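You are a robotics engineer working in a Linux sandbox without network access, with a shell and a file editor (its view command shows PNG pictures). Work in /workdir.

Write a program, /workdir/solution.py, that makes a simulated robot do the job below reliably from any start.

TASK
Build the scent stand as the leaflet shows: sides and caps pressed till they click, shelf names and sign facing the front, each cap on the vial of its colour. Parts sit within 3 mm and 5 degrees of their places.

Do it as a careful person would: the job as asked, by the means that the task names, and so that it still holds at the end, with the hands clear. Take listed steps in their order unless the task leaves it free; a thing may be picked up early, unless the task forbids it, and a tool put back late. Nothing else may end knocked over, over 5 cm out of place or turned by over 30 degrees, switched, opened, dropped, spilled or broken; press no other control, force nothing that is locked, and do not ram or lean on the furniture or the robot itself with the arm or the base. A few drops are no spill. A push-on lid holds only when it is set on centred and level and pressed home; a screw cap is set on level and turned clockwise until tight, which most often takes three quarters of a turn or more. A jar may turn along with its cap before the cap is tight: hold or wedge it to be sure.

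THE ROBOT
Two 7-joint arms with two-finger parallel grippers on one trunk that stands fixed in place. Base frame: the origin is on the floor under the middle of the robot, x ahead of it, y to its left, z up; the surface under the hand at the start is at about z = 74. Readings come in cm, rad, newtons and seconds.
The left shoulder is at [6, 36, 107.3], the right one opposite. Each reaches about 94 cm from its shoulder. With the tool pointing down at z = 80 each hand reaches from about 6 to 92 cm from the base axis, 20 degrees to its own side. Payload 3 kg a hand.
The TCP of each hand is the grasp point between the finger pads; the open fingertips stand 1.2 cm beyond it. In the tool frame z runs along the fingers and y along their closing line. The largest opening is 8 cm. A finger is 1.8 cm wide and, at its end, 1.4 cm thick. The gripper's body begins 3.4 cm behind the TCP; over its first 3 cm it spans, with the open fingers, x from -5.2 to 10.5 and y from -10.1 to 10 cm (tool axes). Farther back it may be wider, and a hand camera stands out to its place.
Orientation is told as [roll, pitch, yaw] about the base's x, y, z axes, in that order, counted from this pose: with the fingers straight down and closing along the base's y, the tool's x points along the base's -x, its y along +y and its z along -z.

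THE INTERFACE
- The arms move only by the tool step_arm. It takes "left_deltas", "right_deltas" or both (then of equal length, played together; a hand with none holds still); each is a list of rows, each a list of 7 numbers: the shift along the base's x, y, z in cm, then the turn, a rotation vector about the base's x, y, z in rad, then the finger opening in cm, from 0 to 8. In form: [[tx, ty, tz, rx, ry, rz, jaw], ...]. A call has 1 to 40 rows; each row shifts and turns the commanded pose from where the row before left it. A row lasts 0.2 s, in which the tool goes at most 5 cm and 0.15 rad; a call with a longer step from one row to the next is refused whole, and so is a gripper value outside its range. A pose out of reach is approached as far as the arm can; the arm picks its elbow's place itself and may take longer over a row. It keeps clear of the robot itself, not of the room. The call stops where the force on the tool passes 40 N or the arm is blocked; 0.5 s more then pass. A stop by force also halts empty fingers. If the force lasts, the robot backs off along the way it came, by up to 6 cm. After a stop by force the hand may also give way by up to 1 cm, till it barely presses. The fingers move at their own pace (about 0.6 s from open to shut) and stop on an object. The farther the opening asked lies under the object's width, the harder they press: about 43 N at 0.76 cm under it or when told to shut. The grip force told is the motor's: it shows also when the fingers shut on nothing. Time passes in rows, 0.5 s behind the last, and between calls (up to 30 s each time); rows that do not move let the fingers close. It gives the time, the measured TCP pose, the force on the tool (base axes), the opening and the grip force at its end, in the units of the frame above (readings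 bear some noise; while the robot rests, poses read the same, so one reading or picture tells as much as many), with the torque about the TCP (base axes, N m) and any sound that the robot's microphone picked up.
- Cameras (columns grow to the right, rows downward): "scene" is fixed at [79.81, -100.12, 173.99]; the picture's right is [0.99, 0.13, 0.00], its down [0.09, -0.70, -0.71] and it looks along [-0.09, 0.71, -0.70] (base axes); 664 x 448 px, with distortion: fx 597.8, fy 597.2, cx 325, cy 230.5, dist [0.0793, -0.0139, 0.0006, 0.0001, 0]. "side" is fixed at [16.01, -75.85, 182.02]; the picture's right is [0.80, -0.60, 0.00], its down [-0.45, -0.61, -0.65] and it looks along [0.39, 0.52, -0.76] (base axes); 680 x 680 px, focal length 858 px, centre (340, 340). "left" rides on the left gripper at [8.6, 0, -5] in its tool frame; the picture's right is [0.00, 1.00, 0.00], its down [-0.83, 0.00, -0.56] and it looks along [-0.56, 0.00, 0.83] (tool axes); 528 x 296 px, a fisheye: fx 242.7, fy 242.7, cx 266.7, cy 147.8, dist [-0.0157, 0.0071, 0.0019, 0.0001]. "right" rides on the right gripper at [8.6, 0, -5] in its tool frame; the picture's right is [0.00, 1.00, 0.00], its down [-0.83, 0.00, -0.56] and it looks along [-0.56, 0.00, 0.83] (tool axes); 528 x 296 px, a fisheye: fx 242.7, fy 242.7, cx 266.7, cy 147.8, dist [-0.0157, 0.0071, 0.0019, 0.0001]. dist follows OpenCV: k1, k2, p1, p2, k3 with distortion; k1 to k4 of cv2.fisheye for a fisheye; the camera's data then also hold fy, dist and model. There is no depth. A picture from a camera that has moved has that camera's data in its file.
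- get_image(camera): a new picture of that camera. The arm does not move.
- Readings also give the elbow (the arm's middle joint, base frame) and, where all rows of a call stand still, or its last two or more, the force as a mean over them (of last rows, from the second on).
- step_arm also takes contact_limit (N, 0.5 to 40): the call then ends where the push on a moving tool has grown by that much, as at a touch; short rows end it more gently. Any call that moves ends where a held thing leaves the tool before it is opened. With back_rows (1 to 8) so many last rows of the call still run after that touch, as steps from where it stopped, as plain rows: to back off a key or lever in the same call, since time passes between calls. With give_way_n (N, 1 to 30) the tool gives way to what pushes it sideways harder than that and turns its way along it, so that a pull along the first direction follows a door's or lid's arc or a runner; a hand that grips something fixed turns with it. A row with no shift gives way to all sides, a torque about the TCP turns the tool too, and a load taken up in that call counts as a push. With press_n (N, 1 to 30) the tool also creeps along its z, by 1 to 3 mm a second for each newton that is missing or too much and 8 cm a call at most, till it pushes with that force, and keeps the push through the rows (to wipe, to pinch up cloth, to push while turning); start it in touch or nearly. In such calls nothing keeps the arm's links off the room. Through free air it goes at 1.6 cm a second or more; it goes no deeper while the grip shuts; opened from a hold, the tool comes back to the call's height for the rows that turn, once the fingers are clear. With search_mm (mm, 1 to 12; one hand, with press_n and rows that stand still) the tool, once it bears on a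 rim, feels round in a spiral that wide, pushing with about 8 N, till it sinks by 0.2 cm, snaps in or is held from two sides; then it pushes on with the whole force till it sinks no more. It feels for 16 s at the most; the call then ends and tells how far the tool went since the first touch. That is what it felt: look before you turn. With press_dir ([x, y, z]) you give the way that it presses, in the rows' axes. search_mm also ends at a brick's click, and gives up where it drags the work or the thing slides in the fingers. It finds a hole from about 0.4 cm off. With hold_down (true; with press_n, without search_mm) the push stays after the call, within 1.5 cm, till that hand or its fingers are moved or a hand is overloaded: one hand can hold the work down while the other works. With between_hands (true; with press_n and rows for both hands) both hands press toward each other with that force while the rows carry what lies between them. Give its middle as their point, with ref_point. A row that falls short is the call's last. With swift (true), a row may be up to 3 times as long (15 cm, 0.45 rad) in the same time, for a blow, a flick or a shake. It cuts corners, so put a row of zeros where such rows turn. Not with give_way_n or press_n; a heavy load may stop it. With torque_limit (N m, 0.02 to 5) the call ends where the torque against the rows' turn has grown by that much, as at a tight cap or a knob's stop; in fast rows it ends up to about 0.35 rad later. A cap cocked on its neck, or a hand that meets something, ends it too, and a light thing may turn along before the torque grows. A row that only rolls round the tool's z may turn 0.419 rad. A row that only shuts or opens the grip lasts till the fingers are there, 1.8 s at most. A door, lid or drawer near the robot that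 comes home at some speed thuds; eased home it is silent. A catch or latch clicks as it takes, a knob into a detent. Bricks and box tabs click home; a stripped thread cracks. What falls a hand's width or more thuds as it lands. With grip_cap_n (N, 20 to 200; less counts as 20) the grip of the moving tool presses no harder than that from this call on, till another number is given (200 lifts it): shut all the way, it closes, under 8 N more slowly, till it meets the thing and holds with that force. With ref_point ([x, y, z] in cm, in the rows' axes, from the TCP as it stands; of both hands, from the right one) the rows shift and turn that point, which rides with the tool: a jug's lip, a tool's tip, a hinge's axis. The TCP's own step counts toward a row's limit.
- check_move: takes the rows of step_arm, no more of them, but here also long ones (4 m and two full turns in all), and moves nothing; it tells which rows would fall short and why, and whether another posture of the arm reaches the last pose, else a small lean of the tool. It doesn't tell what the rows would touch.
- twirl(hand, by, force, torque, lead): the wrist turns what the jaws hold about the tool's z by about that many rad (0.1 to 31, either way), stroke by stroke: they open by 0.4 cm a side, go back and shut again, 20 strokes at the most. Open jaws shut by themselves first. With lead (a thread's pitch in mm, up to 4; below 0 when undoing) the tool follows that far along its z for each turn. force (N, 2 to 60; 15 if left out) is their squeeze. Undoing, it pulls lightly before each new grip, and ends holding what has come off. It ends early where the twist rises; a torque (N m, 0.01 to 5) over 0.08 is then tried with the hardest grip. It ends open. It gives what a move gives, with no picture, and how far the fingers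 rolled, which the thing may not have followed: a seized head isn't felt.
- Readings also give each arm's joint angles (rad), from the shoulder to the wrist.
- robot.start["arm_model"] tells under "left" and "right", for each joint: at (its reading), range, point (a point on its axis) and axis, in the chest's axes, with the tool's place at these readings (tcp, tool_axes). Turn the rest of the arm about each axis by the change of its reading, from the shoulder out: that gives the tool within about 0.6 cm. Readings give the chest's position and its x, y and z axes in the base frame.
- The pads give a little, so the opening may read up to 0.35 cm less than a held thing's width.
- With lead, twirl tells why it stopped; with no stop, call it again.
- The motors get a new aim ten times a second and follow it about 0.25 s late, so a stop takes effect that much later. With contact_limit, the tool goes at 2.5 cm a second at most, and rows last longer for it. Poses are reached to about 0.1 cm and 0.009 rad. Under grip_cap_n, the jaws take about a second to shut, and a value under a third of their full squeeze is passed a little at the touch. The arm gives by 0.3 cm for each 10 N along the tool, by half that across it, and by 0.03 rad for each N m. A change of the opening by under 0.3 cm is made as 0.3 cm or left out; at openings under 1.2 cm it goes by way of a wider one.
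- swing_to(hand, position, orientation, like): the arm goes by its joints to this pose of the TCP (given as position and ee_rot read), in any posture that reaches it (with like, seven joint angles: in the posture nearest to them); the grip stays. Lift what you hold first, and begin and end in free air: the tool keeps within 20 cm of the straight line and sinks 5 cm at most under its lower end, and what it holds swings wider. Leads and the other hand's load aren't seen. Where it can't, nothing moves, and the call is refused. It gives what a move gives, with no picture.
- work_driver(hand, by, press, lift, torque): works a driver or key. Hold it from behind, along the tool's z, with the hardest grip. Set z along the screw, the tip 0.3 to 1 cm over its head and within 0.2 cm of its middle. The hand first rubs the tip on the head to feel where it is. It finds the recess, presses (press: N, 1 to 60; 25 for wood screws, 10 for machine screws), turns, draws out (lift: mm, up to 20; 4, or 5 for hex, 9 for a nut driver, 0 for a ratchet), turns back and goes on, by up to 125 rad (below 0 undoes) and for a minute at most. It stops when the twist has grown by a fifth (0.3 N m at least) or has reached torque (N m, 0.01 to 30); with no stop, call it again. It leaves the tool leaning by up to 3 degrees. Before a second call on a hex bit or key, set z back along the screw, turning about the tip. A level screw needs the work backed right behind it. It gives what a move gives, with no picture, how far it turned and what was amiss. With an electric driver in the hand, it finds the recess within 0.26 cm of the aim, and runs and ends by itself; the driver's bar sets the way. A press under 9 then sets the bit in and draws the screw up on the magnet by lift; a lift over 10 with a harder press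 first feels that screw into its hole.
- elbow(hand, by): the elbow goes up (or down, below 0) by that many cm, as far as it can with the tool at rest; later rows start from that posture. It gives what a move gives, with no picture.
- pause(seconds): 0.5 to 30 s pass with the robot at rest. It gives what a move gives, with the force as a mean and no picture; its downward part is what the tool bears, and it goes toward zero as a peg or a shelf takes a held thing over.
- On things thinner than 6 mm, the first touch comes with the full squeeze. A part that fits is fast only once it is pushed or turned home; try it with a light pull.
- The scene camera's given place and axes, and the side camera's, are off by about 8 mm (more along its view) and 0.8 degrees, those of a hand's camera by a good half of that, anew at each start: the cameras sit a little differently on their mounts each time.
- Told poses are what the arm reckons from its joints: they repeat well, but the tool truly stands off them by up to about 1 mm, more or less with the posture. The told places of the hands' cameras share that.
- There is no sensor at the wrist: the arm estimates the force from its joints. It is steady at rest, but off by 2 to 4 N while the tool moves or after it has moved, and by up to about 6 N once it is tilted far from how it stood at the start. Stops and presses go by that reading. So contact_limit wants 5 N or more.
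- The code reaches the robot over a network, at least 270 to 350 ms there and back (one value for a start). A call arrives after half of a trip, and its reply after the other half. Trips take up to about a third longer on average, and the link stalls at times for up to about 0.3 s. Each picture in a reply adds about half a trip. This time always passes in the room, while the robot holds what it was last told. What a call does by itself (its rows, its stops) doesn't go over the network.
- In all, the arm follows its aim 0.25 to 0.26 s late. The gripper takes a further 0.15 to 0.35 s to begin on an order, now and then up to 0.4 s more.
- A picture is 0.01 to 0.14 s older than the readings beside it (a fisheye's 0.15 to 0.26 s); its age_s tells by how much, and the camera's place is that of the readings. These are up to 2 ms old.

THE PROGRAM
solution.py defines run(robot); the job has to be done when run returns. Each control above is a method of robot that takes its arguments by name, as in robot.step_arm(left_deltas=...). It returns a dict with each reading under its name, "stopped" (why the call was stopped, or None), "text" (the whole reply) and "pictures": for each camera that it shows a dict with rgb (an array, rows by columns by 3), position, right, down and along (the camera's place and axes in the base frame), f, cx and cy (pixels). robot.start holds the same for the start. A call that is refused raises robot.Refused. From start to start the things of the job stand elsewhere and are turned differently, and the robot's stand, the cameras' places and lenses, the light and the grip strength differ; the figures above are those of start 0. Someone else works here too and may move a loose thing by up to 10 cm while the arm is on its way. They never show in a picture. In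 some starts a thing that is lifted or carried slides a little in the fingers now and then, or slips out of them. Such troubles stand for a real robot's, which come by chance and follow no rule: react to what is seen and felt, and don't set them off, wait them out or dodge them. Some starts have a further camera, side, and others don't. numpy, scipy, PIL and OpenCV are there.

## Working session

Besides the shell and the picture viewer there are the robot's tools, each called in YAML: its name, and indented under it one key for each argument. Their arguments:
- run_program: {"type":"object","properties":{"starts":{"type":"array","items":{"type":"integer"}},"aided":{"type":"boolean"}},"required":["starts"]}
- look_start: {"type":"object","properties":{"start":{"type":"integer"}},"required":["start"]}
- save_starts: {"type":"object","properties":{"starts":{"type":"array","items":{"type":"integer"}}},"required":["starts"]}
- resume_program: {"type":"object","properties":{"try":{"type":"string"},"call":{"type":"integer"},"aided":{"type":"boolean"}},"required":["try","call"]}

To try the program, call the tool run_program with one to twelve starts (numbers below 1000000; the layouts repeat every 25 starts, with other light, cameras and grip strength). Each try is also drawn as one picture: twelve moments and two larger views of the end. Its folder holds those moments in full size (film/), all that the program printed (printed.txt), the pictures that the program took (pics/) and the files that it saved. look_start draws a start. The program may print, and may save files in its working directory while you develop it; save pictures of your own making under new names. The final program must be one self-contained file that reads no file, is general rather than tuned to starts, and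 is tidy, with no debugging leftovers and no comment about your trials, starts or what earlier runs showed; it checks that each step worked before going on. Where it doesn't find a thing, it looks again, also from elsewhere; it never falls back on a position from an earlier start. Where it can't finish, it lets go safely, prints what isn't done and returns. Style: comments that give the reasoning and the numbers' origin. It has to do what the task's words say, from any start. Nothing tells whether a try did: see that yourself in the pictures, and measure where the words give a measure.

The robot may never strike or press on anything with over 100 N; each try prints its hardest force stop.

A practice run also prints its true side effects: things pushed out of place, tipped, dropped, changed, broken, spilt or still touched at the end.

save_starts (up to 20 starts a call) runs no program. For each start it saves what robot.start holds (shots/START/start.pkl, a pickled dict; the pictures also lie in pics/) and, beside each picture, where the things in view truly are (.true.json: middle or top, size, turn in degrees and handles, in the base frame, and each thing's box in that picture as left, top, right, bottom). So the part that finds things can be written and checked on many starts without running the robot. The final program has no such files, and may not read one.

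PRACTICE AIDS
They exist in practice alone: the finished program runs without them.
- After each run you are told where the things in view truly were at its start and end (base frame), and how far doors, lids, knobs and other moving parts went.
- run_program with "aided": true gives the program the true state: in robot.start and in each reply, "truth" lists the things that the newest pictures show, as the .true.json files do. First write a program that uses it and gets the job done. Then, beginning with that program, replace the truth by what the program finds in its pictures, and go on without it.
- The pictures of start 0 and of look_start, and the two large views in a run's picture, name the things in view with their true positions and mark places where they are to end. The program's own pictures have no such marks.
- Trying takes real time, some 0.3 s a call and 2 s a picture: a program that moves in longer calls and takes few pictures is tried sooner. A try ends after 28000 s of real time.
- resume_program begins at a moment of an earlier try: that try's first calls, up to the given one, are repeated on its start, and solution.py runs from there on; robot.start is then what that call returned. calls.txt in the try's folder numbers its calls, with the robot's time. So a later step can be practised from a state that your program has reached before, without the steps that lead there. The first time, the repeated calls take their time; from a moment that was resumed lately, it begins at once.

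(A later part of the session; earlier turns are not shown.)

View /workdir/v/ends.png

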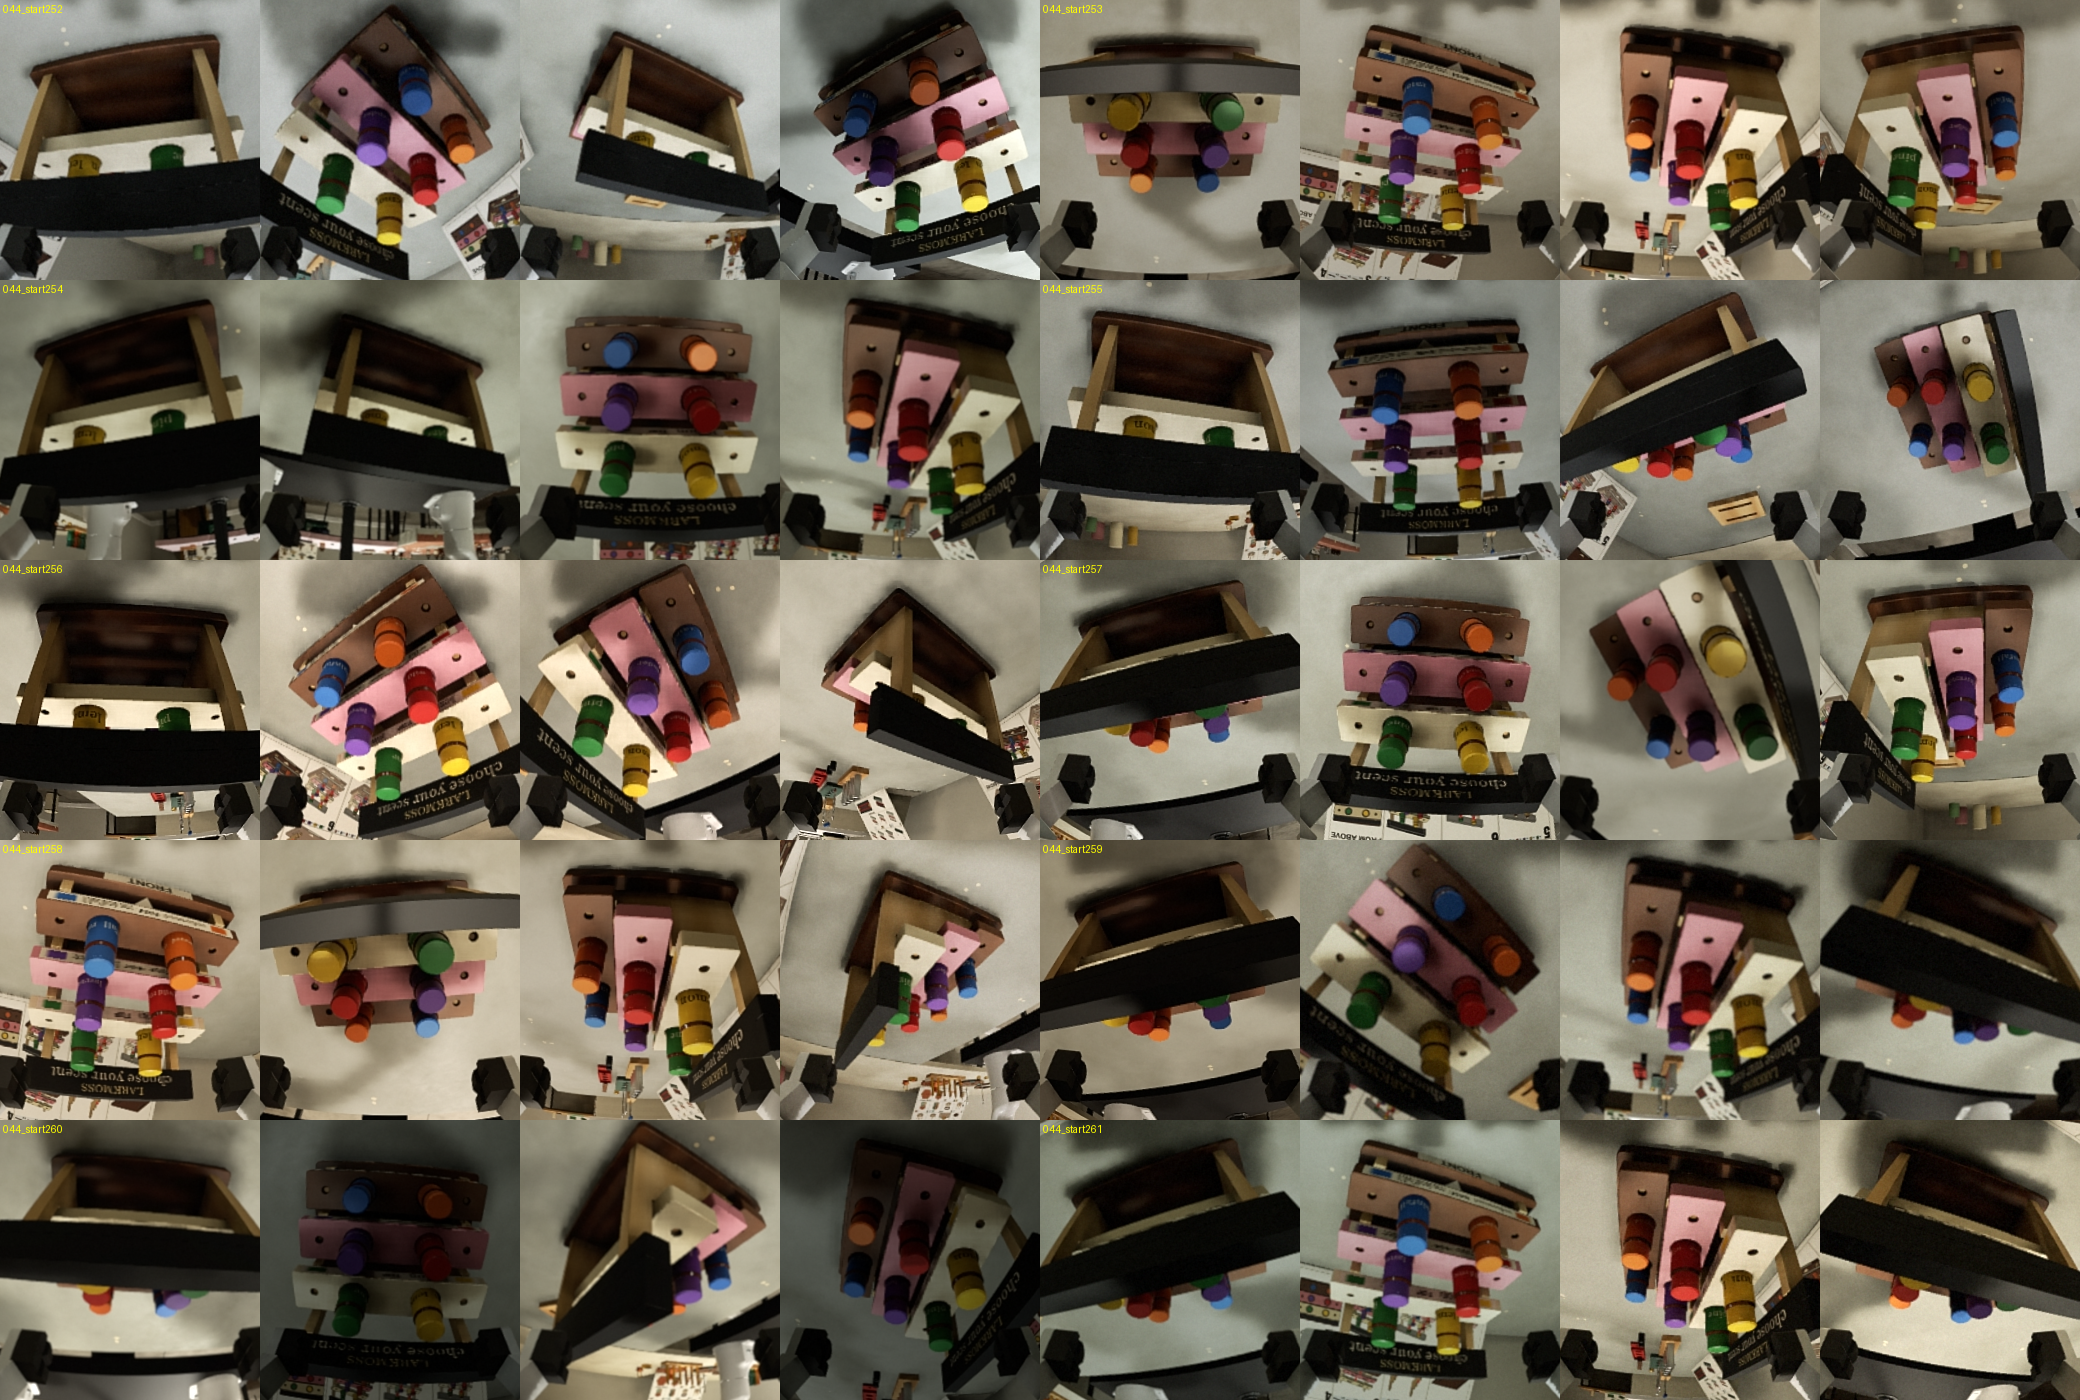

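```bash
cd /workdir && W=220 ./lg.sh 044_start258 405 451; echo; W=220 ./lg.sh 044_start257 48 66; cat src/80_job.py
```

```text
c405 held 405 green cap [0 0 0] [0 0 0] s.65
c405 insert right 1.00 h140 l15 > h5 l15 grip[-.2 0 1.7][74 -6 89]
c407 held 407 green cap [0 0 0] [0 0 0] s.92
c407 fit 407 board+ [.14 .11 .12] [.1 0 .1] s.90/.86 n641
c407 fit 407 green vial [.03 .04 .01] [0 .0 0] s.66/.67 n35
c409 r CL [73.93 -6.27 90.70] F [.6 2.1 4.4] open 2.58 
c410 r {P8, gw2} [73.95 -6.27 90.69] F [1.1 1.8 7.8] open 2.58 
c411 r {P30, gw2} [73.96 -6.28 90.55] F [-1.9 .7 30.7] open 2.58 heard: snap
c412 r [73.96 -6.30 90.58] F [.1 2.7 .7] open 3.98 
c413 r relax [73.98 -6.27 90.70] F [0 1.7 .3] open 3.98 
c415 fit 415 board+ [-.02 -.04 -.03] [0 0 0] s.87/.83 n644
c415 fit 415 green cap [.02 0 0] [-.1 .3 0] s.76/.71 n34
c415 review 
c425 l [66.94 4.17 101.65] F [-.3 -2.0 .6] open 8.0 Q[2.86 -1.26 -1.56 1.25 -1.24 1.83 .35] left hand out of reach, approached as far as the arm can: row 16 (row 16: joint 1 at its end (1 is at the shoulder); short by 3.
c425 !! review the left arm fell short
c425 recover
c426 l relax [66.95 4.17 101.67] F [-1.1 -1.2 -1.2] open 8.0 
c428 r relax [58.00 -68.01 111.99] F [.7 1.1 0] open 8.0 
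c429 l relax [58.04 68.02 111.97] F [.9 -1.4 .4] open 8.0 
c429 review 
c439 fit 439 board+ [-.02 -.05 .02] [-.1 -.1 -.1] s.85/.81 n3138
c439 checks green cap .69/.11, yellow cap .80/.09, purple cap .79/.09, red cap .78/.10, blue cap .83/.08, orange cap .75/.06, sign .73/.04, cream shelf .50/.04, pink shelf .78/.10, brown shelf .73/.11
c439 review 
c448 fit 448 board+ [-.01 -.02 -.05] [0 0 -.1] s.87/.85 n3148
c448 checks green cap .74/.03, yellow cap .80/.08, purple cap .78/.07, red cap .73/.08, blue cap .87/.07, orange cap .68/.08, sign .64/.06, cream shelf .52/.09, pink shelf .84/.10, brown shelf .76/.16
c448 leave
c450 r relax [57.93 -68.02 112.01] F [1.5 1.1 -.2] open 8.0 
c451 l relax [57.95 68.08 112.06] F [-2.0 -.4 -1.4] open 8.0 
c451 real 1242 s mounted 18 [c425 review: the left arm fell short]

c49 r CL [37.72 .06 76.39] F [-.9 1.0 .7] open 5.33 TOUCH
c50 r [37.72 .07 76.39] F [-1.0 .6 .7] open 6.53 
c52 fit 52 pink shelf [-.13 .09 -.01] [-.1 -.1 .5] s.75/.63 n285
c52 take sign right 1.00 h0 l-5 > h90 l-5 grip[0 .0 3.6][45 -2 74]
c54 fit 54 sign [.03 .05 .03] [0 0 -.1] s.92/.92 n98
c56 r CL [62.08 -23.07 77.60] F [-.9 1.5 1.6] open 3.13 
c57 r [62.09 -23.14 77.56] F [.3 .8 .8] open 1.92 stopped in row 4 (right hand): F passed its limit at 40 N (the readings are from after the stop)
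c59 held 59 sign [0 0 0] [0 .0 0] s.97
c59 set_down right 1.00 h0 l-5 > h90 l-5 grip[0 .0 3.6][45 -2 74]
c61 held 61 sign [0 .00 0] [0 0 0] s1.00
c63 r CL [45.07 -2.45 77.56] F [-2.2 1.9 1.7] open 1.8 TOUCH
c64 r [45.06 -2.44 77.56] F [-1.9 2.2 1.1] open 3.1 
c66 fit 66 sign [.04 .01 .08] [0 0 .3] s.97/.97 n98
c66 take left side left 1.00 h2 l5 > h-5 l5 grip[0 7.8 12.4][62 -0 76]
# ---------------------------------------------------------------------------
# Handling the parts
# ---------------------------------------------------------------------------

class Hands(Scene):
    """Taking, setting down and mounting one part; each step checks itself and raises Trouble if it failed."""

    HOVER = 6.0   # a part is looked at from at least this far above its grip
    LIGHT = 8     # N; twice the error of the force estimate
    PRESS = 30    # N; the most that the robot's own press gives
    SEATED = 0.5  # cm; a part that is not home lies at least twice this off it, on a peg or a rim

    def __init__(self, robot):
        super().__init__(robot)
        self.subject = None  # the part that is being handled

    def approach(self, arm, tool, height):
        """Bring the tool to at least `height` above a pose, in the posture that was planned for it."""
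        self.travel(arm, shifted(tool, height * UP))
        arm.lift_elbow()

    def hover_over(self, thing, arm, grip, tool):
        """Bring the fingers over a thing, look at it, and give `tool` corrected by what is seen."""
        self.subject, believed, arm.jaw = thing, thing.pose, grip.opening
        self.approach(arm, tool, self.HOVER)
        if not self.refit([thing], [self.look(arm)]):
            raise Trouble(f'the {thing.name} is not where it was')
        thing.pose[2, 3] = (thing.pose[2, 3] + believed[2, 3]) / 2  # one view from above tells heights poorly
        return thing.pose @ inverse(believed) @ tool

    def descend(self, arm, tool, to):
        """Move level till over a tool pose, then down to `to` cm above it."""
        self.move(arm, shifted(tool, max(to, arm.aim[2, 3] - tool[2, 3]) * UP), shifted(tool, to * UP), pace=0.3)

    def reach_for(self, thing, plan):
        """Bring the open fingers to their places at a thing, and give the tool's pose there."""
        arm, tool = plan.arm, self.hover_over(thing, plan.arm, plan.grip, plan.pick)
        near = shifted(tool, 2.5 * unit(UP - tool[2, 1] * tool[:3, 1]))  # the last bit goes along the pads
        self.descend(arm, near, self.HOVER - 2.5)
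        self.move(arm, near, tool, pace=0.3, contact_limit=Arm.TOUCH)
        return tool

    def drag(self, thing, plan):
        arm, way = plan.arm, (plan.goal - thing.pose)[:3, 3]
        arm.feel(shifted(self.reach_for(thing, plan), -0.8 * UP))
        arm.press(self.LIGHT, 5)
        arm.press(self.LIGHT, 20, way)
        thing.pose = shifted(thing.pose, way)
        self.rise(arm)
        self.check_left(arm, thing)

    def check_left(self, arm, thing):
        """Look at what a hand has just left on the table."""
        if not self.refit([thing], [self.look(arm)]):
            raise Trouble(f'the {thing.name} did not stay where it was left')

    def take(self, thing, plan):
        arm, thing.mounted = plan.arm, False
        self.shut(arm, thing, plan.grip, self.reach_for(thing, plan))
        try:
            self.move(arm, shifted(arm.aim, 2.5 * UP), pace=0.25)
            gripped = thing.pose
            self.see_load(arm)
            if thing.gap_to(gripped) > 0.9:
                raise Trouble(f'the {thing.name} has slid in the fingers')
        except Trouble:  # here it can still go back to where it came from
            if arm.load:
                self.lower(arm)
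            raise

    def shut(self, arm, thing, grip, tool):
        # Shut at full speed, a finger would strike the part; steps of 0.45 cm make the touch gentle.
        opening = arm.set_jaw(*(grip.width + np.array([0.9, 0.45, 0])), 0)
        if not -0.7 < opening - grip.width < 0.4:  # the pads give
            arm.set_jaw(max(grip.opening, opening))
            raise Trouble(f'the fingers missed the {thing.name}')
        off = (inverse(arm.pose) @ tool)[:3, 3] * (1, 0, 1)  # along y the fingers have centred it
        arm.load, arm.hold, arm.grip = thing, pose(off) @ inverse(tool) @ thing.pose, grip

    def let_go(self, arm):
        arm.load = None
        arm.set_jaw(arm.grip.opening)
        self.rise(arm)

    def lower(self, arm):
        """Let a load down till it touches something, and let go of it."""
        arm.feel(shifted(arm.aim, (TABLE + FINGERTIP - arm.aim[2, 3]) * UP))
        arm.load.pose = arm.pose @ arm.hold
        self.let_go(arm)

    def rise(self, arm):
        arm.relax()
        self.move(arm, shifted(arm.aim, self.HOVER * UP), pace=0.3)

    def see_load(self, arm):
        """Correct the pose in which an arm holds its load; give the view, and whether the load was recognised."""
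        view = self.look(arm)
        arm.load.pose = view.tool @ arm.hold
        arm.load.pose, support = held_pose(arm.load, view, self.things(arm.load))
        arm.hold = inverse(view.tool) @ arm.load.pose
        return view, support > 0.33

    def aimed(self, arm, goal):
        """The tool pose that brings what the arm holds to `goal`; a round thing keeps its spin."""
        if arm.load.round:
            goal = goal @ pose(axes=about('z', heading_of((inverse(goal) @ arm.aim @ arm.hold)[:3, 0])))
        return goal @ inverse(arm.hold)

    def set_down(self, plan):
        arm, thing = plan.arm, plan.arm.load
        self.approach(arm, plan.place, 3)
        self.see_load(arm)
        tool = self.aimed(arm, plan.goal)
        self.descend(arm, tool, 3)
        arm.feel(shifted(tool, -0.3 * UP))
        thing.pose = tool @ arm.hold
        self.let_go(arm)
        self.check_left(arm, thing)

    def put_away(self, arm):
        """Set down what an arm holds: upright if the grip allows that, else as it hangs from the fingers."""
        thing, others = arm.load, self.things(arm.load)
        for axes in (None, FINGERS_DOWN @ arm.hold[:3, :3]):
            plan = self.planner.staging(thing, others, *self.planner.holding(arm), self.when_due(thing), axes)
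            if plan:
                return self.set_down(plan)
        self.travel(arm, self.planner.over_open_table(arm, others))
        self.lower(arm)
        raise Trouble(f'the {thing.name} had to be put down anyhow')

    def hand_over(self, plan):
        """Pass a part to the other hand, which stands it upright."""
        giver, taker, thing = plan.arm, self.other(plan.arm), plan.arm.load
        self.travel(giver, plan.place)
        self.see_load(giver)
        tool, taker.jaw = thing.pose @ plan.second.tool, plan.second.opening
        way = taker.way_out(tool)
        self.fly(taker, way[-1])
        try:
            self.move(taker, way[0], backed(tool, 4), pace=0.5)
            self.move(taker, tool, pace=0.3, contact_limit=Arm.TOUCH)
            self.shut(taker, thing, plan.second, tool)
            giver.load = None
            giver.set_jaw(plan.grip.opening)
        finally:  # whichever hand is empty has to leave the way it came
            empty = giver if taker.load else taker
            self.move(empty, backed(empty.aim, 4), *empty.way_out(empty.aim)[[0, -1]], pace=0.4)
        self.put_away(taker)

    def line_up(self, arm):
        """Bring what an arm holds just above its home, by sight; give the tool pose that has it home."""
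        part = arm.load
        for _ in range(3):
            view, recognised = self.see_load(arm)
            if not recognised:
                raise Trouble(f'the {part.name} has shifted in the fingers')
            if part.kind == 'shelf':  # right under the camera, its outline could pass for an edge of the stand
                view.paint(view.usable, apply(part.pose, part.shape.skin + 0.15 * part.shape.normals), 0)
            if not self.refit(self.stand, [view]):
                raise Trouble('the stand is not seen where it was')
            if part.round:  # a vial has 0.1 cm of play in its pocket, a shelf a little less on its pegs
                fit([view], [Body(part.bearers, (0.08, 0.08, 0.03, 0.002, 0.002, 0.005))], self.things(), (4, 3))
            tool = self.aimed(arm, part.home)
            error = np.linalg.norm((tool - arm.aim)[:2, 3]) + 10 * np.linalg.norm(turn_between(arm.aim, tool))
            self.descend(arm, tool, part.depth + 1.5)
            if error < 0.5:  # a larger correction is worth a look of its own
                break
        return tool

    def insert(self, plan):
        arm, part, clicks = plan.arm, plan.arm.load, self.link.clicks
        self.approach(arm, plan.place, part.depth + 2)
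        tool = self.line_up(arm)

        def short():
            part.pose = arm.pose @ arm.hold
            arm.check_load()
            return arm.pose[2, 3] - tool[2, 3]

        # While it presses, the tool gives way sideways: else the tight fits jam.
        arm.feel(shifted(tool, -0.1 * UP))
        arm.press(self.LIGHT, 6, give_way_n=2)
        if short() > 0.6 * part.depth:  # it bears on the rim
            arm.press(10, 6, search_mm=4)
        if not -0.8 < short() < 0.6 * part.depth:
            raise Trouble(f'the {part.name} did not go in')
        if self.link.clicks == clicks if part.clicks else short() > 0.2:  # a shelf may bind on its pegs
            arm.press(self.PRESS, 12, give_way_n=2)
        part.pose, part.pushes, part.jammed = part.home, 0, False
        self.let_go(arm)
        view, seen = self.look(arm), part.at(part.home)
        self.refit(self.stand + [part], [view])
        body = Body([seen], np.repeat([0.3, 0.03], 3))
        fit([view], [body], self.things(part) + [seen], (8, 4, 3))
        if part.clicks and self.link.clicks > clicks:
            part.mounted = True
        elif body.support < 0.5 or seen.gap_to(part.home) > self.SEATED:
            raise Trouble(f'the {part.name} does not sit in its place')
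        elif not part.clicks:
            self.accept(part)

    def accept(self, part):
        """A part that does not click sits in its place: it is mounted if its writing faces the front."""
        self.tell_faces(part, [], 'xyz', part.home)
        if part.gap_to(part.home) < 1:
            part.pose, part.mounted = part.home, True

    def push_home(self, part):
        """Push a part that sits in its place with the fingertips till it clicks."""
        pushes, clicks = pushes_for(part), self.link.clicks
        stances = self.planner.stances(part, self.things(part), pushes)
        plan = self.planner.join(pushes, stances, stances, part.home)
        if not plan:
            raise Trouble(f'no hand can get at the {part.name} to press it')
        arm, tool = plan.arm, self.hover_over(part, plan.arm, plan.grip, plan.pick)
        self.descend(arm, tool, 3)
        arm.feel(shifted(tool, -0.1 * UP))
        arm.press(self.PRESS, 10, give_way_n=2)
        for _ in range(6):  # 0.1 cm more adds about 3 N, till the robot's own limit of 40 N stops it
            if self.link.clicks > clicks or arm.step([[0, 0, -0.1, 0, 0, 0, 0]])['stopped']:
                break
        proud = (arm.pose - part.home @ plan.grip.tool)[2, 3] > 0.3  # the task's tolerance
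        self.rise(arm)
        part.pushes += 1
        # What is down and has borne the hardest push twice can only have clicked before, unheard among other noises.
        if self.link.clicks > clicks or part.pushes >= 2 and not proud:
            part.pose, part.mounted = part.home, True
        elif proud:
            part.jammed = True
            raise Trouble(f'the {part.name} has jammed')


# ---------------------------------------------------------------------------
# The job
# ---------------------------------------------------------------------------

class Job(Hands):
    ATTEMPTS = 8  # at one step
    STEPS = 12    # for one part: it may have to be cleared of others, stood up, brought nearer, mounted and pushed
    FAIR = 0.35   # a plan that scores less is worth looking for a detour

    @property
    def undone(self):
        return [part for part in self.parts if not part.mounted]

    def carry_out(self, part, plan, finish):
        fallen = not part.upright
        self.take(part, plan)
        finish(plan)
        if fallen:  # it may have lain on the mark that tells its faces apart
            self.review(part.middle, [part])

    def set_aside(self, part):
        """Move a part into the open: upright, or else as it lies, or else on any face.  Tell whether a hand could."""
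        others = self.things(part)
        picks = self.planner.picks(part, others)
        for axes in (None, part.pose[:3, :3], *FACES):
            plan = self.planner.staging(part, others, *picks, self.when_due(part), axes)
            if plan:
                self.carry_out(part, plan, self.set_down)
                return True
        return False

    def slide(self, part):
        """Slide a part to where it is easier to take, unless it stands as tall as a vial; tell whether a hand could."""
        low = np.ptp(apply(part.pose, part.shape.skin)[:, 2]) < VIAL_HEIGHT - 0.5
        plan = low and self.planner.dragging(part, self.things(part))
        if plan:
            self.drag(part, plan)
        return bool(plan)

    def make_room(self, part):
        """Set a part aside if the growing stand would put it out of the gripper's reach."""
        def access():
            return [self.planner.picks(part, things)[1].scores.max(initial=0)
                    for things in (self.things(part), self.when_due(part))]

        now, later = access()
        if max(now, later) < self.FAIR and part.kind == 'shelf' and self.slide(part):  # by its pockets
            now, later = access()
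        if later < min(0.5, now):
            self.set_aside(part)

    def best_plan(self, part):
        """A plan that takes a part home; or else one that stands it where such a plan is to be had."""
        others = self.things(part)
        plan = self.planner.homeward(part, others)(part.pose) if part.upright else None
        if plan and plan.score > self.FAIR:
            return plan, self.insert
        picks = self.planner.picks(part, others)
        detour = self.planner.staging(part, others, *picks, others)
        if plan and not (detour and detour.score > plan.score + 0.15):
            return plan, self.insert
        passing = None if detour and (part.upright or detour.score > 0.5) else self.planner.hand_over(part, *picks)
        if passing and not (detour and detour.score > passing.score):
            return passing, self.hand_over
        return detour, self.set_down

    def clear_around(self, part):
        """No hand can do anything with a part where it lies: move it, or what is in the way, into the open."""
        def gap(thing):
            return part.shape.distance(apply(inverse(part.pose) @ thing.pose, thing.shape.skin)).min()

        def unblock(*mounted):
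            # The first one that frees a grip, once those before it are gone too, is surely in the way.
            for count, thing in enumerate(near, 1):
                if self.planner.picks(part, self.things(*near[:count], *mounted))[0]:
                    return all(map(self.set_aside, [*mounted, part] if thing is part else [thing]))
            return False

        near = sorted((thing for thing in self.undone if gap(thing) < 12), key=gap)  # the part itself comes first
        touching = [thing for thing in near[1:] if gap(thing) < 0.5]
        sign = [thing for thing in self.stand if thing.kind == 'sign']  # it stands tallest, and comes off freely
        if not (unblock() or self.slide(part) or any(map(self.set_aside, touching)) or unblock(*sign)):
            raise Trouble(f'no hand can get at the {part.name}')

    def advance(self):
        """Bring the first part that is not mounted one step nearer to it."""
        part, *later = self.undone
        self.subject = part
        if part.gap_to(part.home) < self.SEATED * (1 + part.clicks) and not part.jammed:
            if part.clicks:
                self.push_home(part)
            else:
                self.accept(part)
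            return
        # What has fallen on the part would be lifted with it, and what lies on the stand would be built in.
        if any(self.set_aside(thing) for thing in later if beneath(part, thing) or beneath(thing, part.at(part.home))):
            return
        plan, finish = self.best_plan(part)
        if plan:
            self.carry_out(part, plan, finish)
        else:
            self.clear_around(part)

    def empty_hands(self):
        for arm in self.arms:
            if arm.load:
                self.rise(arm)
                self.put_away(arm)

    def clear_hands(self):
        """Park both arms.  A wrist may have wound itself up: rows can't undo that, a swing in free air can."""
        for arm in self.arms:
            try:
                arm.relax()
                self.park(arm)
            except Trouble:
                with suppress(Trouble):
                    arm.go(shifted(arm.aim, 15 * UP), pace=0.4)
        for arm in self.arms:
            with suppress(Trouble):
                arm.swing(arm.parking, arm.usual_joints)

    def recover(self):
        """After trouble: set down what is still held, get the hands clear, and see anew where things are."""
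        if not self.planner or self.board.pose is None:  # the survey starts anew
            self.clear_hands()
            return
        self.shunned += [arm.aim for arm in self.arms]
        subject = self.subject or self.board
        centre = self.board.middle if subject.pose is None else subject.middle
        lost = [thing for thing in self.undone if thing.pose is None or thing is subject and thing not in self.loads]
        try:
            self.empty_hands()
        finally:
            self.clear_hands()
        self.review(centre, lost)

    def persist(self, step, *arguments):
        """Do a step, and after trouble set things right and do it again."""
        for attempt in range(self.ATTEMPTS):
            try:
                if attempt:
                    self.recover()
                return step(*arguments)
            except Trouble:
                if attempt == self.ATTEMPTS - 1:
                    raise
        return None

    def prepare(self):
        self.persist(self.survey)
        for part in self.parts:
            self.persist(self.make_room, part)

    def build(self):
        """Mount the parts in the leaflet's order, then look the stand over; what is amiss is mounted again."""
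        steps = Counter()
        while self.undone:
            part = self.undone[0]
            steps[part] += 1
            if steps[part] > self.STEPS:
                raise Trouble(f'the {part.name} would not go to its place')
            self.persist(self.advance)
            if not self.undone:
                self.subject = None
                self.persist(self.review, self.board.middle)

    def leave(self):
        """End with nothing in the hands and both away from the table."""
        for _ in range(self.ATTEMPTS):
            with suppress(Trouble):
                self.empty_hands()
        self.clear_hands()


def run(robot):
    job = Job(robot)
    try:
        job.prepare()
        job.build()
    except Exception as trouble:  # whatever it is, what is left undone has to be told
        left = ', '.join(part.name for part in job.undone) or 'the last look at the stand'
        print(f'Stopped: {trouble}.  Not done: {left}.')
    finally:
        job.leave()
```

```bash
cd /workdir && rm -rf exp/src_044 && cp -r src exp/src_044 && ./build.sh final && awk 'length>120' solution.py; grep -nE "open\(|pickle|imwrite|print\(|truth|import " solution.py; cat src/10_geometry.py src/20_parts.py
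```

```text
2427 solution.py
UNDEFINED {'permutation', 'choice', 'default_rng', 'uniform', 'gumbel'}
14:import copy
15:import itertools
16:from collections import Counter, namedtuple
17:from contextlib import suppress
18:from functools import cache, cached_property
20:import cv2
21:import numpy as np
22:from scipy import ndimage
23:from scipy.spatial import cKDTree
24:from scipy.spatial.transform import Rotation
2425:        print(f'Stopped: {trouble}.  Not done: {left}.')
"""Build the scent stand: two sides into the board, three shelves and the sign onto their pegs, six vials
into their pockets, and each cap onto the vial of its colour.

The parts' shapes are known, their places are not.  The hand cameras survey the table; each part is found by
its colour and its edges, and its pose is fitted to the pictures.  For each part a planner picks a hand and a
grip that keep clear of everything, both where the part lies and where it belongs; where there is none, the
part goes by way of the open table or the other hand.  Each step is checked by sight, by the fingers' opening,
by force or by the click.  After trouble the hands are emptied, the place is looked over again, and the step
is planned anew.

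Lengths are in cm and forces in N.  Headings, leans, tilts and yaws are in degrees, other angles in rad.
"""

import copy
import itertools
from collections import Counter, namedtuple
from contextlib import suppress
from functools import cache, cached_property

import cv2
import numpy as np
from scipy import ndimage
from scipy.spatial import cKDTree
from scipy.spatial.transform import Rotation

# ---------------------------------------------------------------------------
# Poses: 4 x 4 matrices, lengths in cm
# ---------------------------------------------------------------------------

UP = np.array([0.0, 0.0, 1.0])
TABLE = 74.0  # height of the table top, as the robot's description gives it
FINGERS_DOWN = np.diag([-1.0, 1.0, -1.0])  # tool axes at roll = pitch = yaw = 0


def pose(place=(0, 0, 0), axes=np.eye(3)):
    matrix = np.eye(4)
    matrix[:3, :3], matrix[:3, 3] = axes, place
    return matrix


def inverse(matrix):
    return pose(-matrix[:3, 3] @ matrix[:3, :3], matrix[:3, :3].T)


def apply(matrix, points):
    return np.asarray(points) @ matrix[:3, :3].T + matrix[:3, 3]


def shifted(matrix, by):
    return pose(matrix[:3, 3] + by, matrix[:3, :3])


def backed(tool, by):
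    """A tool's pose, drawn back along its fingers."""
    return shifted(tool, -by * tool[:3, 2])


def turn(vector):
    """Rotation matrix of a rotation vector (rad)."""
    return cv2.Rodrigues(np.asarray(vector, float))[0]


def turn_between(start, end):
    """Rotation vector, in the base's axes, that takes one pose's axes to another's."""
    return Rotation.from_matrix(end[:3, :3] @ start[:3, :3].T).as_rotvec()


def about(axis, degrees):
    return turn(np.eye(3)['xyz'.index(axis)] * np.radians(degrees))


def heading_of(vector):
    return np.degrees(np.arctan2(vector[1], vector[0]))


def swing_between(start, end):
    """Rotation vector of the least turn that takes one direction to another."""
    axis = np.cross(start, end)
    return unit(axis) * np.arctan2(np.linalg.norm(axis), start @ end)


def tilt_of(directions):
    """Degrees from straight up."""
    return np.degrees(np.arccos(np.clip(directions[..., 2], -1, 1)))


def carried(frames, points):
    """Points given in a frame, for each of an array of frames."""
    return np.float32(points) @ np.float32(frames[:, :3, :3]).transpose(0, 2, 1) + np.float32(frames[:, None, :3, 3])


def unit(vectors):
    return vectors / (np.linalg.norm(vectors, axis=-1, keepdims=True) + 1e-12)


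def tool_axes(heading, lean=0.0):
    """Tool axes whose camera looks toward `heading`, the fingers leaning that way by `lean`.

    The fingers always close level.  A positive lean lowers the hand camera, a negative one raises it.
    """
    return about('z', heading) @ about('y', -lean) @ FINGERS_DOWN


def best_of(options):
    """Of pairs of a merit and something, the best; (0, None) if there is none."""
    return max(options, key=lambda option: option[0], default=(0, None))


def in_batches(function, items, size, *arguments):
    """A function of an array, worked out for some items at a time to spare memory."""
    return np.concatenate([function(batch, *arguments) for batch in np.split(items, range(size, len(items), size))])


def spaced(low, high, step):
    """Evenly spaced numbers from low to high, ends included, at most `step` apart."""
    return np.linspace(low, high, max(2, int(np.ceil((high - low) / step - 1e-9)) + 1))


def lattice(low, high, step):
    """Evenly spaced points that fill a box; it may be flat."""
    return np.array(list(itertools.product(*(spaced(a, b, step) if b > a else [a] for a, b in zip(low, high)))))


def box_distance(points, low, high):
    """Signed distance of points from a box that lies along the axes."""
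    excess = np.maximum(np.asarray(low) - points, points - np.asarray(high))
    return np.linalg.norm(np.maximum(excess, 0), axis=-1) + np.minimum(excess.max(axis=-1), 0)


# ---------------------------------------------------------------------------
# The kit: shapes of its parts and what the leaflet asks for
# ---------------------------------------------------------------------------

# What tells a part's front from its back: on the face with this normal, the points `ink` differ from
# the points `blank`, in the direction `colour` of (log red/green, log blue/green, log brightness).
Mark = namedtuple('Mark', 'normal ink blank colour')
BRIGHTER = np.array([0.0, 0.0, 1.0])


class Shape:
    """A part in its own frame: solids (to hide and to hit things), visible edges and coloured skin."""

    EDGE_STEP = 0.4  # spacing of edge samples: about 3 px from the usual viewing distance
    SKIN_STEP = 0.6  # spacing of skin samples: finer than the thinnest piece of the gripper

    def __init__(self, kind, tone):
        self.kind, self.tone = kind, tone
        self.mark = None  # only where the outline does not show the front
        self.boxes, self.rods, self.hulls, self.edges, self.faces = [], [], [], [], []

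    def line(self, start, end):
        start, end = np.array(start, float), np.array(end, float)
        length = np.linalg.norm(end - start)
        inset = min(0.3, 0.3 * length)  # corners are rounded and blurred
        along = spaced(inset, length - inset, self.EDGE_STEP)[:, None]
        self.edges.append((start + along * unit(end - start), unit(end - start) + 0 * along))

    def loop(self, corners):
        for start, end in zip(corners, corners[1:] + corners[:1]):
            self.line(start, end)

    def rectangle(self, x, half_x, half_y, z):
        self.loop([(x + i * half_x, j * half_y, z) for i, j in ((-1, -1), (1, -1), (1, 1), (-1, 1))])

    def ring(self, x, y, radius, z):
        angle = np.linspace(0, 2 * np.pi, max(12, int(20 * radius)), endpoint=False)
        cos, sin = np.cos(angle), np.sin(angle)
        self.edges.append((np.c_[x + radius * cos, y + radius * sin, z + 0 * cos], np.c_[-sin, cos, 0 * cos]))

    def block(self, half_x, half_y, height):
        """A box that stands on z = 0, with all its edges."""
        self.box((-half_x, -half_y, 0), (half_x, half_y, height))
        self.rectangle(0, half_x, half_y, 0)
        self.rectangle(0, half_x, half_y, height)
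        for x, y in itertools.product((-half_x, half_x), (-half_y, half_y)):
            self.line((x, y, 0), (x, y, height))

    def box(self, low, high):
        self.boxes.append((np.array(low, float), np.array(high, float)))
        self.hulls.append(np.array(list(itertools.product(*np.linspace(low, high, 3).T))))
        for axis, (sign, level) in itertools.product(range(3), ((-1, low), (1, high))):
            points = lattice(*(np.where(np.arange(3) == axis, level, end) for end in (low, high)), self.SKIN_STEP)
            self.faces.append((points, sign * np.eye(3)[axis] + 0 * points, None))

    def rod(self, x, y, radius, bottom, top, tone=None, top_tone=None):
        """A cylinder along z; its outline depends on the view, so it has no fixed edges."""
        self.rods.append((x, y, radius, bottom, top))
        angle = np.linspace(0, 2 * np.pi, max(6, int(12 * radius)), endpoint=False)
        outward = np.c_[np.cos(angle), np.sin(angle), 0 * angle]
        self.hulls.append(np.vstack([(x, y, z) + radius * outward for z in (bottom, top)]))
        for z in spaced(bottom, top, self.SKIN_STEP):
            self.faces.append(((x, y, z) + radius * outward, outward, tone))
        disc = np.vstack([np.zeros((1, 3))] + [r * outward for r in spaced(0, radius, self.SKIN_STEP)[1:-1]])
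        self.faces.append(((x, y, top) + disc, UP + 0 * disc, top_tone))
        self.faces.append(((x, y, bottom) + disc, 0 * disc - UP, top_tone))

    def finish(self):
        self.edge_points = np.vstack([points for points, _ in self.edges])
        self.edge_tangents = np.vstack([tangents for _, tangents in self.edges])
        self.edge_numbers = np.concatenate([[k] * len(points) for k, (points, _) in enumerate(self.edges)])
        skin = np.vstack([points for points, _, _ in self.faces])
        normals = np.vstack([normals for _, normals, _ in self.faces])
        tones = np.concatenate([[tone or self.tone] * len(points) for points, _, tone in self.faces])
        outside = self.distance(skin + 0.05 * normals) > 0
        self.skin, self.normals, self.tones = skin[outside], normals[outside], tones[outside]
        self.low, self.high = self.skin.min(axis=0), self.skin.max(axis=0)
        self.middle = (self.low + self.high) / 2
        self.radius = np.linalg.norm(self.high - self.middle)
        return self

    def distance(self, points):
        """Signed distance of points from the solid."""
        distances = [box_distance(points, low, high) for low, high in self.boxes]
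        for x, y, radius, bottom, top in self.rods:
            radial = np.stack([np.hypot(points[..., 0] - x, points[..., 1] - y), points[..., 2]], axis=-1)
            distances.append(box_distance(radial, (-radius, bottom), (radius, top)))
        return np.min(distances, axis=0)

    def outline(self, eye):
        """Edge samples seen from `eye` (in this frame): points, tangents and the number of each edge."""
        points, tangents, numbers = [self.edge_points], [self.edge_tangents], [self.edge_numbers]
        for k, (x, y, radius, bottom, top) in enumerate(self.rods):
            toward = np.arctan2(eye[1] - y, eye[0] - x)
            spread = np.arccos(min(1.0, radius / (np.hypot(eye[0] - x, eye[1] - y) + 1e-9)))
            heights = spaced(bottom + 0.25, top - 0.25, self.EDGE_STEP)[:, None]
            for j, angle in enumerate((toward - spread, toward + spread)):
                points.append((x + radius * np.cos(angle), y + radius * np.sin(angle), 0) + heights * UP)
                tangents.append(UP + 0 * heights)
                numbers.append(np.full(len(heights), len(self.edges) + 2 * k + j))
        return np.vstack(points), np.vstack(tangents), np.concatenate(numbers)

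    def hides(self, eye, points, shrink=0.03):
        """Which of the sight lines from `eye` to the points pass through the solid."""
        rays = points - eye + 1e-9
        hidden = np.zeros(len(points), bool)
        for low, high in self.boxes:
            first, second = (low + shrink - eye) / rays, (high - shrink - eye) / rays
            enter, leave = np.minimum(first, second).max(axis=1), np.maximum(first, second).min(axis=1)
            hidden |= np.maximum(enter, 0) < np.minimum(leave, 1)
        for x, y, radius, bottom, top in self.rods:
            offset = eye[:2] - (x, y)
            square = (rays[:, :2] ** 2).sum(axis=1)
            nearest = -(rays[:, :2] @ offset) / square
            half = np.sqrt(np.maximum(nearest ** 2 - (offset @ offset - (radius - shrink) ** 2) / square, 0))
            first, second = (bottom + shrink - eye[2]) / rays[:, 2], (top - shrink - eye[2]) / rays[:, 2]
            enter = np.maximum(nearest - half, np.minimum(first, second))
            leave = np.minimum(nearest + half, np.maximum(first, second))
            hidden |= np.maximum(enter, 0) < np.minimum(leave, 1)
        return hidden


# Sizes of the kit in cm, measured on its parts.  Every part's frame has x to the right and y to the
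# back, as seen from the stand's front, and its origin in the middle of the face that it stands on.
FRONT = np.array([0.0, -1.0, 0.0])
PLANK = 1.8            # thickness of the board and the shelves
SIDE_X = 8.5           # the slots, and so the sides and all pegs, stand this far from the middle
TENON = 1.0            # a side's tenon reaches this far into its slot
STEP_FRONTS = (-8.7, -3.5, 1.7, 6.9)  # three steps and the post
STEP_TOPS = (1.85, 4.85, 7.85, 13.6)
PEG_YS = (-6.1, -0.9, 4.3, 7.8)
PEG = 1.2              # height of a peg
POCKET_X, POCKET_RADIUS, POCKET_DEPTH = 4.0, 1.6, 1.0
VIAL_HEIGHT = 5.9
CAP_HEIGHT = 1.8
CAP_OVERLAP = 1.35     # a cap that is home reaches this far down the neck
RACK_HEIGHT, RACK_SLOTS = 1.6, (-3.0, 3.0)

# The leaflet, from the lowest shelf in front to the highest: the shelf, its left vial, its right vial.
LEAFLET = (('brown', 'orange', 'blue'), ('pink', 'red', 'purple'), ('cream', 'yellow', 'green'))


def board_shape():
    shape = Shape('board', 'brown')
    shape.block(10.95, 9.45, PLANK)  # 22 x 19 less the bevel
    for x in (-SIDE_X, SIDE_X):
        shape.rectangle(x, 0.7, 4.12, PLANK)
    shape.loop([(-2.15, -5.95, PLANK), (2.15, -5.95, PLANK), (0, -8.4, PLANK)])  # the arrow at the front
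    arrow = lattice((-0.7, -7.2, PLANK), (0.7, -6.4, PLANK), 0.2)
    shape.mark = Mark(UP, arrow, np.vstack([arrow + (x, 0, 0) for x in (-4, 4)]), BRIGHTER)
    return shape.finish()


def add_side(shape, x=0.0, z=0.0):
    """A stepped side with its shoulder at height z."""
    profile = [(STEP_FRONTS[0], z)]
    for front, back, height, peg_y in zip(STEP_FRONTS, STEP_FRONTS[1:] + (8.7,), STEP_TOPS, PEG_YS):
        top = z + height
        shape.box((x - 0.6, front, z), (x + 0.6, back, top))
        shape.rod(x, peg_y, 0.37, top, top + PEG)
        shape.ring(x, peg_y, 0.37, top + PEG)
        profile += [(front, top), (back, top)]
    profile.append((8.7, z))
    shape.box((x - 0.6, -4, z - TENON), (x + 0.6, 4, z))
    for face in (x - 0.6, x + 0.6):
        shape.loop([(face, *corner) for corner in profile + [(4, z), (4, z - TENON), (-4, z - TENON), (-4, z)]])
    for corner in profile:
        shape.line((x - 0.6, *corner), (x + 0.6, *corner))


def side_shape():
    shape = Shape('side', 'beech')
    add_side(shape)
    return shape.finish()


def rack_shape(loaded=False):
    shape = Shape('rack', 'beech')
    shape.block(5.45, 6.0, RACK_HEIGHT)
    for x in RACK_SLOTS if loaded else ():
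        add_side(shape, x, RACK_HEIGHT)
    return shape.finish()


def shelf_shape(colour, left_scent, right_scent):
    shape = Shape('shelf', colour)
    shape.block(10.97, 2.39, PLANK)
    swatch = lattice((-8.8, -2.4, 0.7), (-7.6, -2.4, 1.1), 0.2)  # each name has its vial's colour beside it
    shape.mark = Mark(FRONT, swatch, swatch * (-1, 1, 1), unit(hue_of(left_scent) - hue_of(right_scent)))
    for sign in (-1, 1):
        shape.ring(sign * SIDE_X, 0, 0.43, PLANK)
        shape.ring(sign * SIDE_X, 0, 0.43, 0)
        shape.ring(sign * POCKET_X, 0, POCKET_RADIUS, PLANK)
    return shape.finish()


def sign_shape():
    shape = Shape('sign', 'black')
    shape.block(10.96, 0.89, 4.2)
    # The title is shorter than the line under it, so these patches also tell if the sign is upside down.
    title, beside = (lattice((start, -0.9, 2.75), (end, -0.9, 3.35), 0.2) for start, end in ((-3.6, 3.6), (4.6, 7.4)))
    shape.mark = Mark(FRONT, title, np.vstack([beside, beside * (-1, 1, 1)]), BRIGHTER)
    return shape.finish()


def vial_shape(colour):
    shape = Shape('vial', colour)
    shape.rod(0, 0, 1.5, 0, 4.5, colour, 'glass')
    shape.rod(0, 0, 0.9, 4.5, VIAL_HEIGHT - 0.03, 'glass', 'cream')
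    for z in (0.08, 0.48, 4.36):  # the bevelled foot, and the label's edges
        shape.ring(0, 0, 1.5, z)
    shape.ring(0, 0, 0.73, VIAL_HEIGHT)  # the white stopper
    return shape.finish()


def cap_shape(colour):
    shape = Shape('cap', colour)
    shape.rod(0, 0, 1.33, 0, CAP_HEIGHT - 0.08)  # the top's rim is bevelled
    shape.ring(0, 0, 1.3, CAP_HEIGHT - 0.06)
    shape.ring(0, 0, 1.33, 0.05)
    shape.ring(0, 0, 1.0, 0)
    circle = np.array([about('z', angle)[0] for angle in range(0, 360, 15)])
    shape.mark = Mark(-UP, 0.7 * circle, 1.14 * circle, -BRIGHTER)  # the hollow is darker than its rim
    return shape.finish()


# The turns that bring each face of a box down.
FACES = np.array([about('x', angle) for angle in (0, 90, 180, 270)] + [about('y', 90), about('y', 270)])


def resting(shape, axes):
    """The pose in which a shape, turned as by `axes`, settles on the table, with its middle over the origin."""
    down = -axes[2]
    face = np.sign(down) * (np.abs(down) == np.abs(down).max())
    if not shape.boxes and abs(down[2]) < 0.7:
        face = unit(down * (1, 1, 0))
    axes = turn(swing_between(axes @ face, -UP)) @ axes
    return pose(np.r_[-axes[:2] @ shape.middle, TABLE - (shape.skin @ axes[2]).min()], axes)


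class Thing:
    """A part of the kit, with all that is known about where it is and where it belongs.

    It belongs at `seat`, in the frame of the first of its `bearers`, and slides into that by `depth`.
    """

    def __init__(self, name, shape, bearers=(), seat=(0, 0, 0), depth=0.0):
        self.name, self.shape, self.kind = name, shape, shape.kind
        self.bearers, self.seat, self.depth = list(bearers), pose(seat), depth
        self.round = not shape.boxes
        self.clicks = self.kind in ('side', 'cap')
        self.pose = None
        self.mounted = False
        self.pushes = 0      # how often it was pushed with the fingertips since it was put in
        self.jammed = False  # whether such a push has left it standing proud

    @property
    def middle(self):
        return apply(self.pose, self.shape.middle)

    @property
    def upright(self):
        return tilt_of(self.pose[:3, 2]) < 8  # more than a fit is off by

    @property
    def home(self):
        bearer = self.bearers[0]
        return (bearer.pose if bearer.mounted else bearer.home) @ self.seat

    def gap_to(self, other_pose):
        """How far any point of it is from where another pose has it; a round thing may be spun."""
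        points = self.shape.skin * ((0, 0, 1) if self.round else 1)
        return np.linalg.norm(apply(self.pose, points) - apply(other_pose, points), axis=1).max()

    def at(self, other_pose):
        """A stand-in for this thing at another pose, to plan with."""
        twin = copy.copy(self)
        twin.pose = other_pose
        return twin


def make_kit():
    """The board, and the other parts in the order of the leaflet's steps."""
    board = Thing('board', board_shape())
    board.mounted = True
    sides = [Thing(f'{hand} side', side_shape(), [board], (x, 0, PLANK), TENON)
             for hand, x in (('left', -SIDE_X), ('right', SIDE_X))]
    shelves, vials, caps = [], [], []
    for (colour, *scents), y, z in zip(LEAFLET, PEG_YS, STEP_TOPS):
        shelves.append(Thing(f'{colour} shelf', shelf_shape(colour, *scents), [board] + sides, (0, y, PLANK + z), PEG))
        for scent, x in zip(scents, (-POCKET_X, POCKET_X)):
            pocket, neck = (x, 0, PLANK - POCKET_DEPTH), (0, 0, VIAL_HEIGHT - CAP_OVERLAP)
            vials.append(Thing(f'{scent} vial', vial_shape(scent), shelves[-1:], pocket, POCKET_DEPTH))
            caps.append(Thing(f'{scent} cap', cap_shape(scent), vials[-1:], neck, CAP_OVERLAP))
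    sign = Thing('sign', sign_shape(), [board] + sides, (0, PEG_YS[-1], PLANK + STEP_TOPS[-1]), PEG)
    return board, sides + shelves + [sign] + vials + caps
```

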